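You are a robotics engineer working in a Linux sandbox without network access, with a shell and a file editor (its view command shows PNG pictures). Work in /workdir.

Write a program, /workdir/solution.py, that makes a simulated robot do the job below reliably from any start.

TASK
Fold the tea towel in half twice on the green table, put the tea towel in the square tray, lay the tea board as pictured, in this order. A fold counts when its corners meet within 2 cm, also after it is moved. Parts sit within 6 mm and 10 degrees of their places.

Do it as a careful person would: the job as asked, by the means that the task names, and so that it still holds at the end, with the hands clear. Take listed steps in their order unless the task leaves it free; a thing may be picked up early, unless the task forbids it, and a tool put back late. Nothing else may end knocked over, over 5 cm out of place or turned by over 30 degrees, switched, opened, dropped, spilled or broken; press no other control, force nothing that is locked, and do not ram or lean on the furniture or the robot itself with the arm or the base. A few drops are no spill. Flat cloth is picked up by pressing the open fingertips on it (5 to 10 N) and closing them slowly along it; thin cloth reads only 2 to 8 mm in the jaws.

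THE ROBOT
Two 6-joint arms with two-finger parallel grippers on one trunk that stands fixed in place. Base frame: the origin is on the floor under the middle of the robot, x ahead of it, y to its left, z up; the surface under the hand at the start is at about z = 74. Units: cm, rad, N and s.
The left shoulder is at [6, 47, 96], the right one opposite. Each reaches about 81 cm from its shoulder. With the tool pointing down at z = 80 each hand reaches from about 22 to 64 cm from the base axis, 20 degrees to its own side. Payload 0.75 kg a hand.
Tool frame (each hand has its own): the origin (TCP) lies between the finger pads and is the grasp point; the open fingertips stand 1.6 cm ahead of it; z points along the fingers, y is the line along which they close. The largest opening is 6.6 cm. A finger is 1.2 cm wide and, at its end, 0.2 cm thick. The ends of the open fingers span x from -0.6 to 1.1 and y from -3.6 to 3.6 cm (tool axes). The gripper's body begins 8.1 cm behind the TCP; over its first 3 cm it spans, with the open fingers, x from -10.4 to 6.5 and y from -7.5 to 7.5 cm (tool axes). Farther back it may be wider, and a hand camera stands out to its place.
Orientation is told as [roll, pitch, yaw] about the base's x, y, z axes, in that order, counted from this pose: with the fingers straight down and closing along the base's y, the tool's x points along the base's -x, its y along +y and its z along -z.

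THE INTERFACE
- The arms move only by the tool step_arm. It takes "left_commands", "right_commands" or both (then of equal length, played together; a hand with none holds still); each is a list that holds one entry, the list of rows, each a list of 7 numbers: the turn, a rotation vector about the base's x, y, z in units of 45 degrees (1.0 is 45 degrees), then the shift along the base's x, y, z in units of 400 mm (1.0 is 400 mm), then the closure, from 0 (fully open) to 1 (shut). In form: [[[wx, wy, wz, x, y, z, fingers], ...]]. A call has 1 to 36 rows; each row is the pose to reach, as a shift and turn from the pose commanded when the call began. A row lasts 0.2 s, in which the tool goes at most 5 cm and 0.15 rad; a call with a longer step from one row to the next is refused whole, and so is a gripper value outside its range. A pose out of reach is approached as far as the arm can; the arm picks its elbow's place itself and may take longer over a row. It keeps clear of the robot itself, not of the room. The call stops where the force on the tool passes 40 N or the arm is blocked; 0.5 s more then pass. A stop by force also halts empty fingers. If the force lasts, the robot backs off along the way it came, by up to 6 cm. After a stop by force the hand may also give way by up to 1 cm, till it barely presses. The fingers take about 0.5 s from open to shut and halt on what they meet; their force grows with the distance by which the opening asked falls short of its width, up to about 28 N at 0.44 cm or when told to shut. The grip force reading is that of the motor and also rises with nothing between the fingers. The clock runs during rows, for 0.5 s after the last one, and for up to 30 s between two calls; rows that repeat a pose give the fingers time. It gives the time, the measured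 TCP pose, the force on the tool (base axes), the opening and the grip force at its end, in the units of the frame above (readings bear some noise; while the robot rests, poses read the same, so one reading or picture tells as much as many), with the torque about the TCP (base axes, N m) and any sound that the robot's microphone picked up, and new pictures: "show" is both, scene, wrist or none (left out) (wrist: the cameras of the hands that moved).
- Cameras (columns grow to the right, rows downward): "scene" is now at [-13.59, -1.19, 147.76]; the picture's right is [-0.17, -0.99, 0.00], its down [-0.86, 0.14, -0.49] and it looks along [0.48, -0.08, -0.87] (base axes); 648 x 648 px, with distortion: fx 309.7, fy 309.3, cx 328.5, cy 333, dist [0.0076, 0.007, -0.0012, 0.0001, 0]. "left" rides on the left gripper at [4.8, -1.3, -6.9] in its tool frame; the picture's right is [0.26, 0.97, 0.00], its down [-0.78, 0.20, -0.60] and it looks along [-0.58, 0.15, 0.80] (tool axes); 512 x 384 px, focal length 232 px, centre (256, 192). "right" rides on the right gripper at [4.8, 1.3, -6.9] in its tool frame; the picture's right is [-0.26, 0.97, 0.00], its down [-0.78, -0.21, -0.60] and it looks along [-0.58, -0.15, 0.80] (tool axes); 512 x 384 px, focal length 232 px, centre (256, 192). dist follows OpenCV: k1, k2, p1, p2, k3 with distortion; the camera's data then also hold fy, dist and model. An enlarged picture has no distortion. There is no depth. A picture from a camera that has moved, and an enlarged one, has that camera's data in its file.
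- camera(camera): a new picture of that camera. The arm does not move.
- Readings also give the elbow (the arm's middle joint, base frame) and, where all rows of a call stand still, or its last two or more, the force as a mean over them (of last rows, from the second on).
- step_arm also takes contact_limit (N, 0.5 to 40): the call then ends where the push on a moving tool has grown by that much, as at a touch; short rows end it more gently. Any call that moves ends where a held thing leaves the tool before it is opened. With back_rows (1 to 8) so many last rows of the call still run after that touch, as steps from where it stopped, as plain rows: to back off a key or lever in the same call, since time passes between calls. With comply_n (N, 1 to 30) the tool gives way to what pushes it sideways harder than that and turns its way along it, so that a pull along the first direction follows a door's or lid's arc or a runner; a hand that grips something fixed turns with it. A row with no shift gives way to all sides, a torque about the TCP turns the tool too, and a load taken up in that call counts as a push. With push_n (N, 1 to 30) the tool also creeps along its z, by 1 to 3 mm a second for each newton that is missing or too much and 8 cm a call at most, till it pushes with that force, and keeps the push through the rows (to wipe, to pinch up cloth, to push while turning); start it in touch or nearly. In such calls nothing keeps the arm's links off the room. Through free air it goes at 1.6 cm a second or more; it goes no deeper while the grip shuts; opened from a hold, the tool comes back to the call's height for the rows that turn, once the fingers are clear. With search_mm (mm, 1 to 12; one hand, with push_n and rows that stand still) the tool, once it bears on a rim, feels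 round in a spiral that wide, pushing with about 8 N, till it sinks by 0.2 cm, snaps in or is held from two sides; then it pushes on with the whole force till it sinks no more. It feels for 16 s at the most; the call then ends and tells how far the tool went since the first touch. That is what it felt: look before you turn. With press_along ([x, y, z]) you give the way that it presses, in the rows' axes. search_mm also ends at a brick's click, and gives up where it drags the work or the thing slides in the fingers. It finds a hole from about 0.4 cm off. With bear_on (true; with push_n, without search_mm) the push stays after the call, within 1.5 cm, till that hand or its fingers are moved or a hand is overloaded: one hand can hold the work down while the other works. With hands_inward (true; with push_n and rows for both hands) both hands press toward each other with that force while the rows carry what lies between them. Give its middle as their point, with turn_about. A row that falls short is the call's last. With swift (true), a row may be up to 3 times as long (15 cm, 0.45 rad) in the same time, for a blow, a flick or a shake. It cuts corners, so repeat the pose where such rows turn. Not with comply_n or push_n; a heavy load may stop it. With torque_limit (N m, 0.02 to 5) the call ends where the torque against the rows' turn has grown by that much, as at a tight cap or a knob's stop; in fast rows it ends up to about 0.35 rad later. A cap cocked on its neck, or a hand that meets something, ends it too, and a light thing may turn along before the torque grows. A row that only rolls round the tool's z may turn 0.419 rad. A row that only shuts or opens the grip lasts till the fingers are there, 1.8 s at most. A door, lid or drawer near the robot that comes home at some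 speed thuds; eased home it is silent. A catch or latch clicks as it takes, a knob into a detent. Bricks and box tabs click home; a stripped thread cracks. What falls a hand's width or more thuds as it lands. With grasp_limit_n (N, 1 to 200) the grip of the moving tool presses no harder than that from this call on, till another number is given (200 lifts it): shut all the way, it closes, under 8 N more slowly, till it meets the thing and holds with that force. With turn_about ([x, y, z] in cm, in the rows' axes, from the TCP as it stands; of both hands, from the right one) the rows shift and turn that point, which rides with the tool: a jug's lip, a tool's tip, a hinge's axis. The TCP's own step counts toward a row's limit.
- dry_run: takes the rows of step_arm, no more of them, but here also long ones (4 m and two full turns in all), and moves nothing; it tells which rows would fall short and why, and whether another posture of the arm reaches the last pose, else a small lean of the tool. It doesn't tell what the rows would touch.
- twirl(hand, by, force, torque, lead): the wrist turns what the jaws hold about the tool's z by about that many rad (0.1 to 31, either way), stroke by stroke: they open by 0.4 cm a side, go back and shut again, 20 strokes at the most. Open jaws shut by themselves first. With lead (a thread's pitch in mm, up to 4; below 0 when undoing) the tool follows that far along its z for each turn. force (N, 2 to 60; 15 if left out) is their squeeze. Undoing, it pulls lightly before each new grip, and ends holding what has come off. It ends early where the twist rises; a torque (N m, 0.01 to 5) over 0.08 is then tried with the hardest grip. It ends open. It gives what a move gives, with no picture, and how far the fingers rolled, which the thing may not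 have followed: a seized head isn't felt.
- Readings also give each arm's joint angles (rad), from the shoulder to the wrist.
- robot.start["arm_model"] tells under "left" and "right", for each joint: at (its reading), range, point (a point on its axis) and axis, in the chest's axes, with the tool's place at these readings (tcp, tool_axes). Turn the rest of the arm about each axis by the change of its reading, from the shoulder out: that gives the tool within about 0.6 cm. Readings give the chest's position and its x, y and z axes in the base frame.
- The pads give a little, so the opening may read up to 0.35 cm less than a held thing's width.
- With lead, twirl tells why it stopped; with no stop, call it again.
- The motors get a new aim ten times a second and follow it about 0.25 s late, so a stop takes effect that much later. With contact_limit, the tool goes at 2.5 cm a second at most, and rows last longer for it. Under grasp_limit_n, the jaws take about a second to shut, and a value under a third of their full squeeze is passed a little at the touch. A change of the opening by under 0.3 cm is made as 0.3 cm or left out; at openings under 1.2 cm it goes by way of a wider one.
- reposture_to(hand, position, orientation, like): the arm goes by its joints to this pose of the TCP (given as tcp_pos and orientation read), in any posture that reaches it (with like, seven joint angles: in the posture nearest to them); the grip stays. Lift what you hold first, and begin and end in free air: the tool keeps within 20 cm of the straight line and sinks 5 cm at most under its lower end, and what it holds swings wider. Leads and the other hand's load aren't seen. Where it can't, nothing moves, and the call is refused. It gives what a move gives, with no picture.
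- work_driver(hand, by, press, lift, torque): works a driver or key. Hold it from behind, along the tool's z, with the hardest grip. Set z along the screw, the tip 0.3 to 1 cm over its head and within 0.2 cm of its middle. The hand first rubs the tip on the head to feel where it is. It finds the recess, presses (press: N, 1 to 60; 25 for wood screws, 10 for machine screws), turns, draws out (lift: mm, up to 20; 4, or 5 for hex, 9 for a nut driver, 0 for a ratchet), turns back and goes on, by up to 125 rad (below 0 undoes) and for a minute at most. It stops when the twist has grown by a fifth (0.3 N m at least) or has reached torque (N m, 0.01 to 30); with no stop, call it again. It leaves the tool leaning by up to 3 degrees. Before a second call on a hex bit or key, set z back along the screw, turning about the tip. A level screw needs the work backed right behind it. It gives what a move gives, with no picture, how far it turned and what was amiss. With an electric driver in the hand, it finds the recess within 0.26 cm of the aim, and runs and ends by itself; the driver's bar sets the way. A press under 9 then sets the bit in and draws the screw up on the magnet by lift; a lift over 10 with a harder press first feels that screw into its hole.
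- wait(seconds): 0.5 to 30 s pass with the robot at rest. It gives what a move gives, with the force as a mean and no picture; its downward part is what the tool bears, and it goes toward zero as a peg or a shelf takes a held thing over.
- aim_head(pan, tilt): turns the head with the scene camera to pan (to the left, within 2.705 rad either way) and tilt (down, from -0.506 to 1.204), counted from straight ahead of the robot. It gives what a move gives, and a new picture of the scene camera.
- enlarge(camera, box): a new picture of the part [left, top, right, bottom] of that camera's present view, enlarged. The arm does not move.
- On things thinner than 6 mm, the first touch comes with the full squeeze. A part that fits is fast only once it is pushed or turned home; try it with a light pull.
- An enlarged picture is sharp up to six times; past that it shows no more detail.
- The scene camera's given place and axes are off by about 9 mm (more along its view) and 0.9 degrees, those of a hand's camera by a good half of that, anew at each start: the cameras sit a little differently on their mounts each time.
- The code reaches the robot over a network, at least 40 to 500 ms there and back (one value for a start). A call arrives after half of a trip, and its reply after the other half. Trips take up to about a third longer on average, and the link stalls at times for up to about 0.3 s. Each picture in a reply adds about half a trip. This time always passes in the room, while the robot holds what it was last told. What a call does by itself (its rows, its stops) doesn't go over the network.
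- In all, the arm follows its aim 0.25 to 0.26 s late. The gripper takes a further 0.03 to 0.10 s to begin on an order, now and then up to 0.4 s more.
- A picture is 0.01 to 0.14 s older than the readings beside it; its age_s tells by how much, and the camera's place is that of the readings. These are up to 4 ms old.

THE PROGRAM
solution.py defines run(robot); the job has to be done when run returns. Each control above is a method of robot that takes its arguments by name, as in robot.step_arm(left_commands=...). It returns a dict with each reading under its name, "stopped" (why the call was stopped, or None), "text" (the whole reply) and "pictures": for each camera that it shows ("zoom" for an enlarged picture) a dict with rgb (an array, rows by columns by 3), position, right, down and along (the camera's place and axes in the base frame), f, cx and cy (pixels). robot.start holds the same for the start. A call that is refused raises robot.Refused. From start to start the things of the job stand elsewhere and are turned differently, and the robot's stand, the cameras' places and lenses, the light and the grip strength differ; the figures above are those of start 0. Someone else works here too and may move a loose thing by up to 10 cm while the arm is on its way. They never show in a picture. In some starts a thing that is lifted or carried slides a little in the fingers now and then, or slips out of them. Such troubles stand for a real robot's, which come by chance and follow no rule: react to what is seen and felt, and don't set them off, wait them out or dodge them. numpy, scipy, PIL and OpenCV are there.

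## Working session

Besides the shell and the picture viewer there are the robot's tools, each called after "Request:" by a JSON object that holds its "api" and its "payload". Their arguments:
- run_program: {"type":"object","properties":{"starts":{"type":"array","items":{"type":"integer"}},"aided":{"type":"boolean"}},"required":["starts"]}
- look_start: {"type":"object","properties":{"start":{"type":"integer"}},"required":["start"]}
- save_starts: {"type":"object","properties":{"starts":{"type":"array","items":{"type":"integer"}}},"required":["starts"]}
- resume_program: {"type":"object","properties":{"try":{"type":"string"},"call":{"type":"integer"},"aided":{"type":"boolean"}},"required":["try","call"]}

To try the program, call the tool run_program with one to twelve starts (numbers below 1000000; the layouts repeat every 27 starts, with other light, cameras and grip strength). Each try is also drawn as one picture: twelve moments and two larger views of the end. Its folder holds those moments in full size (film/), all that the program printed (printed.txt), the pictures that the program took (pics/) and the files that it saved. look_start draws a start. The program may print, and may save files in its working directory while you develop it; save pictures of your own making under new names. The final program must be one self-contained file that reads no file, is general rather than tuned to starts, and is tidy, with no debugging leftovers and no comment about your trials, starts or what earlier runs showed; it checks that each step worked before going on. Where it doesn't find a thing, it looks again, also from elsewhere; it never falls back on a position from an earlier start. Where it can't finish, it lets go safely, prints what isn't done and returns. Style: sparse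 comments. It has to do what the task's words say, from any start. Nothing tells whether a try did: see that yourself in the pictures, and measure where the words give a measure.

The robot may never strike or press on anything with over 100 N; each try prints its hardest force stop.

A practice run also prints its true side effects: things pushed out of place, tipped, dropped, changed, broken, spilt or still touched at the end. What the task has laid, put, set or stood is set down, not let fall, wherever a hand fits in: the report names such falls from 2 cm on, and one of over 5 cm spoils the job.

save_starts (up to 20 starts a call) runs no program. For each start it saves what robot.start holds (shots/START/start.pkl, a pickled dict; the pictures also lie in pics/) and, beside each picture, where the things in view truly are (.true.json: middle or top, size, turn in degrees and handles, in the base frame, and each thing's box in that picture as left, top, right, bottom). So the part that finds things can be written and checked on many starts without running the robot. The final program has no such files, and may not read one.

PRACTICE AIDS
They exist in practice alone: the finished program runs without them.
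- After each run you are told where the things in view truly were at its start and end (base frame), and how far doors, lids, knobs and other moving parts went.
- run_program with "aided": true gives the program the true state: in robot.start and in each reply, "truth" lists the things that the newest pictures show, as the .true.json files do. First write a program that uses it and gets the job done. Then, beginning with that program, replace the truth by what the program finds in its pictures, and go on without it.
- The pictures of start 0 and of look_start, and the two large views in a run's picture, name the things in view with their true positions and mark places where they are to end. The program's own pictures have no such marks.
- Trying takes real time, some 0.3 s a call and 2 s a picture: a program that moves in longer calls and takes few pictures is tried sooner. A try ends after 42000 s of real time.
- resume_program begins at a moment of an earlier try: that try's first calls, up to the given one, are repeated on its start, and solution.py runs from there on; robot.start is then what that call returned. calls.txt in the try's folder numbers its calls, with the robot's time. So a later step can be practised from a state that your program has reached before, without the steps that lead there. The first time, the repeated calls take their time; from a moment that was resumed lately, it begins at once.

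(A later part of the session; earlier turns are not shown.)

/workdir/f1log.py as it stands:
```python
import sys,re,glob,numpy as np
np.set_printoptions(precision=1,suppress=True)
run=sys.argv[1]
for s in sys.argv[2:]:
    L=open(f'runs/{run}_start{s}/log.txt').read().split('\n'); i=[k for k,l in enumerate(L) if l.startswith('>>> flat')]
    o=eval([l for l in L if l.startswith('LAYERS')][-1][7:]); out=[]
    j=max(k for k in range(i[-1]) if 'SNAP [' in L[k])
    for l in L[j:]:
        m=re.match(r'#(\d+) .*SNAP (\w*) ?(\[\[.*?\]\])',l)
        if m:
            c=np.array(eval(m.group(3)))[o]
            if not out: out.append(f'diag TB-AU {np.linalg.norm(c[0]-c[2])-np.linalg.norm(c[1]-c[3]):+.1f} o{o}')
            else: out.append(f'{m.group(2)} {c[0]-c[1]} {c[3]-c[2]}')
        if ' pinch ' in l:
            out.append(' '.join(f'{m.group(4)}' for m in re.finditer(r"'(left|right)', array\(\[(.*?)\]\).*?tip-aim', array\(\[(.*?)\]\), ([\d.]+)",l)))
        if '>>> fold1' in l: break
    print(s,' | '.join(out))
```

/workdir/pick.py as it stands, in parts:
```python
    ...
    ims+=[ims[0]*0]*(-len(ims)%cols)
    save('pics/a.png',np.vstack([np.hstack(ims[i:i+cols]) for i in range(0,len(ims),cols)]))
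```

```bash
cd /workdir; for s in 21 3 14 2 8 4 9 0; do echo == $s; grep -e TRIAL runs/071_start$s/log.txt | cut -c7-; grep -A2 'SNAP hang ' runs/071_start$s/log.txt | tail -1; done; python3 f1log.py 071 21 3 14 2 8 4 9 0 | cut -c1-330
```

```text
== 21
var0 TU 42.04 28.5 AB 41.49 28.4 aim 41.76 41.29 press l41.71/0.4 r41.26/0.6 gath l41.90/0.4 r41.23/0.5 press l41.49/0.4 r40.99/0.5 took l41.73/0.4 r41.22/0.5 TU 42.34 21.7 AB 41.99 22.0 [0.67, 0.62]
var1 TU 42.04 27.7 AB 41.74 28.1 aim 41.99 41.38 press l41.83/0.5 r41.35/0.5 gath l41.87/0.4 r41.45/0.5 align l41.48/0.8 r40.82/0.8 press l41.81/0.4 r41.32/0.6 took l42.02/0.4 r41.53/0.5 TU 42.74 18.9 AB 41.94 20.3 [0.56, 0.32]
var2 TU 42.24 25.7 AB 41.49 27.0 aim 39.55 41.46 press l39.49/0.4 r41.53/0.5 gath l39.62/0.4 r41.58/0.5 press l39.36/0.4 r41.40/0.5 took l39.03/1.0 r40.93/1.0 TU 42.24 19.9 AB 41.39 21.4 [0.63, 0.24]
var3 TU 41.89 26.0 AB 41.09 27.2 aim 41.60 38.50 press l41.31/0.5 r38.39/0.5 gath l41.32/0.4 r38.52/0.5 align l40.82/0.9 r38.07/0.8 press l41.05/0.4 r38.53/0.5 took l41.17/1.0 r38.16/1.0 TU 41.39 20.0 AB 40.99 21.8 [0.45, 0.41]
       T(0.6,1.2,z5.3) A(0.7,2.2,z4.0) B(-0.3,-1.1,z3.2) U(-0.9,-2.1,z4.8) top 18.9
== 3
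var1 TU 40.90 28.7 AB 40.90 28.5 aim 41.26 41.18 press l41.10/0.4 r41.22/0.6 gath l41.42/0.4 r41.50/0.5 align l40.66/0.8 r40.71/0.9 press l40.92/0.4 r40.87/0.5 took l41.08/0.4 r41.06/0.5 TU 41.05 21.0 AB 41.65 22.2 [0.86, 0.74]
var2 TU 40.90 27.1 AB 41.60 28.3 aim 42.20 42.40 press l41.95/0.4 r42.30/0.6 gath l42.08/0.4 r42.61/0.5 press l42.09/0.5 r42.14/0.5 took l41.69/0.9 r41.66/0.9 TU 41.20 19.9 AB 42.70 22.9 [0.38, 0.36]
var3 TU 40.60 22.5 AB 42.00 25.3 aim 40.72 39.90 press l40.49/0.4 r39.57/0.5 gath l40.78/0.4 r39.79/0.5 align l40.10/0.9 r39.52/0.6 press l40.66/0.4 r39.64/0.5 took l40.37/1.0 r39.33/0.9 TU 40.05 16.8 AB 41.50 19.7 [0.38, 0.31]
var0 TU 39.55 20.2 AB 41.10 23.1 aim 40.82 39.04 press l40.41/0.4 r38.97/0.5 gath l40.55/0.4 r39.15/0.5 press l40.75/0.6 r38.77/0.5 took l41.00/0.8 r38.82/0.5 TU 40.75 14.4 AB 42.10 17.3 [0.86, 0.27]
       T(1.4,0.2,z7.7) A(1.2,0.3,z7.6) B(-0.9,0.8,z3.5) U(-1.6,-1.5,z6.8) top 18.2
== 14
var2 TU 41.12 28.6 AB 40.72 28.6 aim 41.00 40.70 press l40.91/0.4 r40.73/0.5 gath l41.10/0.4 r41.06/0.5 press l40.58/0.4 r40.72/0.5 took l40.24/0.9 r40.17/0.9 TU 40.82 22.0 AB 40.42 22.2 [0.77, 0.65]
var3 TU 40.92 27.2 AB 40.27 27.7 aim 41.76 39.03 press l41.71/0.4 r38.68/0.5 gath l41.80/0.4 r38.76/0.5 align l41.22/0.8 r38.72/1.0 press l41.71/0.4 r38.92/0.5 took l41.22/0.8 r38.41/1.0 TU 40.22 21.8 AB 39.72 22.4 [0.85, 0.31]
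var0 TU 40.02 26.6 AB 39.32 27.4 aim 41.38 37.66 press l41.26/0.4 r37.43/0.5 gath l41.33/0.4 r37.56/0.5 press l41.50/0.4 r37.70/0.5 took l41.60/0.4 r37.75/0.5 TU 40.82 20.8 AB 40.07 21.9 [0.83, 0.74]
var1 TU 40.67 26.7 AB 39.97 27.7 aim 42.02 38.43 press l41.69/0.4 r38.18/0.5 gath l41.60/0.4 r38.31/0.5 align l41.62/1.1 r38.21/0.6 press l41.85/0.4 r38.43/0.5 took l42.08/0.4 r38.75/0.5 TU 41.22 20.4 AB 40.47 21.5 [0.88, 0.68]
       T(1.0,1.3,z4.1) A(0.4,2.1,z1.6) B(0.4,-1.2,z4.0) U(-1.8,-2.3,z4.5) top 20.1
== 2
var3 TU 42.48 28.3 AB 41.88 28.3 aim 41.98 41.66 press l41.89/0.5 r41.89/0.5 gath l42.08/0.5 r41.94/0.5 align l41.64/0.9 r41.32/0.8 press l41.68/0.5 r41.55/0.5 took l41.40/1.0 r41.18/1.0 TU 42.23 21.6 AB 41.63 22.2 [0.84, 0.36]
var0 TU 42.18 26.1 AB 41.33 27.2 aim 39.60 41.13 press l39.41/0.5 r41.07/0.5 gath l39.58/0.5 r41.35/0.5 press l39.33/0.5 r40.80/0.5 took l39.40/0.5 r40.82/0.5 TU 42.88 20.7 AB 42.08 21.9 [0.84, 0.56]
var1 TU 42.63 26.6 AB 41.83 27.8 aim 42.00 41.66 press l41.55/0.5 r41.60/0.5 gath l41.58/0.5 r41.76/0.5 align l41.55/0.5 r41.17/0.8 press l41.89/0.5 r41.49/0.5 took l42.13/0.5 r41.86/0.5 TU 42.73 21.2 AB 41.93 22.6 [0.32, 0.32]
var2 TU 42.18 26.9 AB 41.48 28.1 aim 42.73 39.23 press l42.42/0.5 r39.00/0.7 gath l42.50/0.5 r39.51/0.7 press l42.47/0.5 r39.20/0.5 took l42.15/1.0 r38.77/1.1 TU 42.43 19.4 AB 41.93 22.2 [0.48, 0.6]
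       T(0.8,1.3,z4.8) A(0.7,2.3,z3.3) B(-0.8,-1.4,z3.3) U(-0.7,-2.4,z4.7) top 18.2
== 8
var0 TU 42.91 28.5 AB 43.21 28.7 aim 42.97 43.78 press l42.78/0.4 r43.90/0.5 gath l43.16/0.5 r44.31/0.5 press l42.70/0.4 r43.36/0.5 took l42.95/0.4 r43.51/0.5 TU 43.66 21.2 AB 44.21 21.9 [0.69, 0.53]
var1 TU 43.26 27.2 AB 43.86 28.0 aim 43.86 44.46 press l44.11/0.5 r44.62/0.5 gath l44.35/0.4 r45.07/0.5 align l43.65/0.8 r43.97/0.8 press l43.39/0.4 r43.93/0.5 took l43.59/0.4 r44.31/0.5 TU 43.16 19.4 AB 43.46 21.8 [0.36, 0.33]
var2 TU 42.91 25.9 AB 43.11 28.1 aim 44.66 43.87 press l44.50/0.4 r43.85/0.5 gath l44.68/0.4 r44.16/0.5 press l44.51/0.4 r43.84/0.5 took l44.25/0.8 r43.24/0.9 TU 42.76 19.6 AB 42.96 22.2 [0.4, 0.33]
var3 TU 41.76 21.4 AB 41.96 24.0 aim 41.87 41.47 press l41.66/0.4 r41.33/0.5 gath l42.01/0.4 r41.89/0.5 align l41.73/0.9 r40.92/0.9 press l41.76/0.4 r41.18/0.5 took l41.49/1.0 r40.68/0.9 TU 41.46 16.6 AB 41.51 19.5 [0.4, 0.49]
       T(1.1,0.8,z5.8) A(0.7,1.4,z4.3) B(-0.8,-0.7,z4.6) U(-1.0,-1.4,z6.3) top 19.6
== 4
var3 TU 42.26 28.7 AB 41.21 28.6 aim 42.12 41.87 press l41.93/0.5 r42.03/0.5 gath l42.08/0.5 r42.19/0.5 align l42.16/0.7 r41.62/0.6 press l41.96/0.5 r41.75/0.5 took l41.55/0.9 r41.19/0.7 TU 42.76 20.7 AB 41.71 22.6 [0.65, 0.36]
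var0 TU 42.71 26.0 AB 41.71 27.8 aim 42.94 41.36 press l42.74/0.5 r41.20/0.5 gath l42.85/0.5 r41.30/0.5 press l42.83/0.5 r41.38/0.5 took l43.03/0.5 r41.72/0.5 TU 42.86 18.5 AB 42.91 22.0 [0.72, 0.4]
var1 TU 42.91 25.4 AB 42.76 28.1 aim 42.64 41.92 press l42.70/0.5 r41.87/0.5 gath l43.09/0.5 r42.06/0.5 align l42.31/0.8 r41.78/0.8 press l42.40/0.5 r41.83/0.5 took l42.75/0.5 r42.24/0.5 TU 43.96 18.1 AB 43.21 22.2 [0.4, 0.29]
var2 TU 43.21 24.4 AB 42.56 28.1 aim 41.53 43.08 press l41.49/0.5 r42.68/0.5 gath l41.70/0.5 r42.81/0.5 press l41.25/0.5 r43.08/0.5 took l41.11/1.0 r42.53/0.8 TU 43.66 17.9 AB 42.61 22.2 [0.4, 0.4]
       T(1.1,-2.5,z8.0) A(0.3,-1.7,z4.8) B(-0.5,2.7,z2.5) U(-1.1,1.6,z4.4) top 19.3
== 9
var0 TU 42.44 28.7 AB 42.04 28.3 aim 42.01 41.30 press l41.89/0.4 r41.14/0.5 gath l42.03/0.5 r41.28/0.5 press l41.84/0.4 r40.94/0.5 took l42.23/0.4 r41.06/0.5 TU 43.29 21.4 AB 42.84 21.9 [0.81, 0.53]
var1 TU 42.99 27.4 AB 42.59 28.0 aim 43.19 42.16 press l42.66/0.4 r41.98/0.5 gath l42.81/0.4 r42.06/0.5 align l42.41/0.8 r41.89/0.9 press l42.94/0.4 r42.11/0.5 took l43.24/0.4 r42.35/0.5 TU 43.59 19.6 AB 43.49 22.2 [0.39, 0.76]
var2 TU 43.19 26.2 AB 43.19 28.2 aim 42.33 41.73 press l42.13/0.4 r41.66/0.5 gath l42.19/0.4 r41.82/0.5 press l42.04/0.4 r41.46/0.5 took l41.65/0.7 r41.49/0.9 TU 43.39 20.4 AB 43.24 22.7 [0.45, 0.39]
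var3 TU 43.29 22.0 AB 43.29 24.4 aim 42.61 43.31 press l42.39/0.4 r43.11/0.5 gath l42.41/0.4 r43.19/0.5 align l41.97/1.0 r42.93/0.9 press l42.24/0.4 r42.85/0.5 took l41.84/0.9 r43.07/0.7 TU 43.34 17.1 AB 43.44 19.9 [0.42, 0.42]
       T(1.3,-0.7,z8.0) A(0.4,0.0,z6.4) B(-0.6,1.0,z3.3) U(-1.2,-0.4,z4.8) top 20.5
== 0
var1 TU 41.67 28.5 AB 41.67 28.7 aim 41.79 41.70 press l41.57/0.5 r41.48/0.5 gath l41.97/0.5 r41.82/0.5 align l41.89/0.9 r41.10/1.0 press l41.43/0.5 r41.67/0.5 took l41.76/0.5 r41.85/0.4 TU 43.12 19.2 AB 41.92 22.0 [0.49, 0.55]
var2 TU 42.82 25.6 AB 41.62 28.2 aim 40.30 42.49 press l40.19/0.5 r42.45/0.5 gath l40.43/0.5 r42.78/0.5 press l40.08/0.5 r42.28/0.5 took l39.64/0.9 r41.88/0.9 TU 42.22 19.6 AB 40.92 22.4 [0.39, 0.36]
var3 TU 42.37 23.1 AB 41.12 25.6 aim 39.96 44.43 press l39.78/0.5 r44.34/0.7 gath l40.04/0.5 r44.54/0.5 align l39.80/0.9 r43.90/0.9 press l39.96/0.5 r44.27/0.5 took l39.60/0.9 r43.90/1.1 TU 42.22 16.8 AB 40.87 19.7 [0.39, 0.49]
var0 TU 42.47 22.3 AB 41.27 25.1 aim 41.34 41.89 press l41.21/0.5 r41.72/0.5 gath l41.51/0.5 r42.06/0.5 press l41.20/0.5 r41.75/0.4 took l41.49/0.6 r42.19/0.4 TU 42.72 13.8 AB 41.22 17.2 [0.62, 0.44]
       T(1.0,0.1,z9.7) A(1.5,3.0,z5.5) B(-1.0,-1.3,z5.4) U(-1.6,-1.7,z6.3) top 20.1
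21 diag TB-AU -1.1 o[3, 0, 1, 2] | 0.22 0.22 | hang [ 0.6  0.7 -0.3] [ 1.  -0.1  0.9] | shakey [ 0.7  0.7 -0.2] [0.9 0.5 1.1] | shakex [ 0.6  0.5 -0.2] [0.9 0.5 1.1] | land [0.6 0.7 0. ] [0.6 0.2 0.1] |  [0.5 0.7 0.1] [0.6 0.1 0.1]
3 diag TB-AU -1.2 o[3, 0, 1, 2] |  [27.7 -1.7  0. ] [27.9 -1.9  0. ] | 0.22 0.25 | hang [-0.8  0.2 -0.1] [ 0.2 -0.2  0.7] | shakey [-0.7  0.2  0. ] [ 0.2 -0.2  0.7] | shakex [-0.6  0.2 -0.2] [ 0.2 -0.3  0.7] | land [-0.2  0.6  0.3] [ 0.1 -0.2  0.2] |  [-0.1  0.6  0.3] [ 0.1 -0.2  0.1]
14 diag TB-AU -0.7 o[3, 0, 1, 2] | 0.25 0.23 | hang [0.7 0.5 0. ] [1.  2.  0.7] | shakex [0.7 0.4 0. ] [0.9 2.1 0.7] | shakez [0.6 0.5 0. ] [0.9 2.2 0.7] | land [0.3 0.6 0.1] [0.4 0.4 0.6] |  [0.4 0.6 0.1] [0.4 0.5 0.5]
2 diag TB-AU -2.2 o[3, 0, 1, 2] | 0.24 0.2 | hang [ 1.3  1.3 -0.9] [1.6 0.  0.6] | shakey [0.9 0.2 0.1] [ 1.  -0.1  0.6] | shakex [0.8 0.2 0.2] [0.9 0.  0.5] | land [0.6 0.6 0.2] [0.6 1.  0.1] |  [0.6 0.6 0.2] [0.6 1.1 0. ]
8 diag TB-AU -0.7 o[3, 0, 1, 2] |  [28.2  1.5 -0.1] [27.5  1.1 -0.1] | 0.23 0.23 | hang [0.1 1.3 0. ] [-0.1  0.4  1.1] | shakey [0.1 0.8 0. ] [-0.1  0.   1.1] | shakex [0.1 1.4 0. ] [-0.1  0.   1.1] | land [-0.2  0.9  0.1] [-0.4  0.2  0.1] |  [-0.2  0.9  0.1] [-0.4  0.3  0.1]
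4 diag TB-AU -2.5 o[1, 2, 3, 0] |  [-27.5   2.7  -0.2] [-28.1   2.3   0. ] | 0.22 0.22 | hang [0.5 0.9 0.2] [0.9 0.6 1. ] | shakex [0.5 0.9 0.3] [0.9 0.7 1. ] | shakez [0.7 1.1 0.2] [1.  0.5 0.9] | land [1.  1.2 0. ] [ 1.1 -1.1  0.2] |  [1.  1.2 0. ] [ 1.1 -1.1  0.2]
9 diag TB-AU -0.5 o[3, 0, 1, 2] | 0.22 0.56 | hang [-2.4  1.8  0. ] [0.8 0.2 0.6] | shakez [0.5 1.9 0.2] [0.7 0.2 0.6] | shakey [ 0.1  1.  -0.4] [ 0.6 -0.1  0.7] | land [0.2 1.6 0. ] [0.6 0.3 0.1] |  [0.2 1.6 0. ] [0.6 0.4 0.1]
0 diag TB-AU +0.6 o[2, 3, 0, 1] |  [28.2 -0.7  0. ] [28.  -0.7  0.2] | 0.23 0.21 | hang [ 0.7  1.  -0.2] [0.2 1.2 0.6] | shakez [ 0.6  0.6 -0.1] [0.1 0.8 0.6] | shakey [0.4 1.  0. ] [-0.1  1.1  0.7] | land [0.2 0.8 0. ] [-0.1  0.3  0.5] |  [0.1 0.8 0. ] [-0.1  0.3  0.5]
```

```bash
cd /workdir && cat > wl.py <<'EOF'
import cv2,glob,numpy as np,sys
run=sys.argv[1]; tags=sys.argv[2].split(','); rows=[]
for s in sys.argv[3:]:
    fs=sorted(f for t in tags for f in glob.glob(f'runs/{run}_start{s}/s*_{t}.png')); r=[]
    for f in fs[:9]:
        im=cv2.imread(f); h,w=im.shape[:2]
        c=im[int(h*.08):int(h*.8),int(w*.3):int(w*.75)].astype(np.float32); c=np.clip((c/np.percentile(c,98))**.55*255,0,255).astype(np.uint8)
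        c=cv2.resize(c,(200,240)); cv2.putText(c,f'{s} {f.split("/")[-1][1:-4]}',(3,14),0,.45,(0,255,255),1); r.append(c)
    rows.append(np.hstack(r+[r[0]*0]*(9-len(r))))
cv2.imwrite('pics/a.png',np.vstack(rows))
EOF
python3 wl.py 071 gathL,tookL,hangL 21 3 14 2 8 9 0
```

```text
(no output)
```

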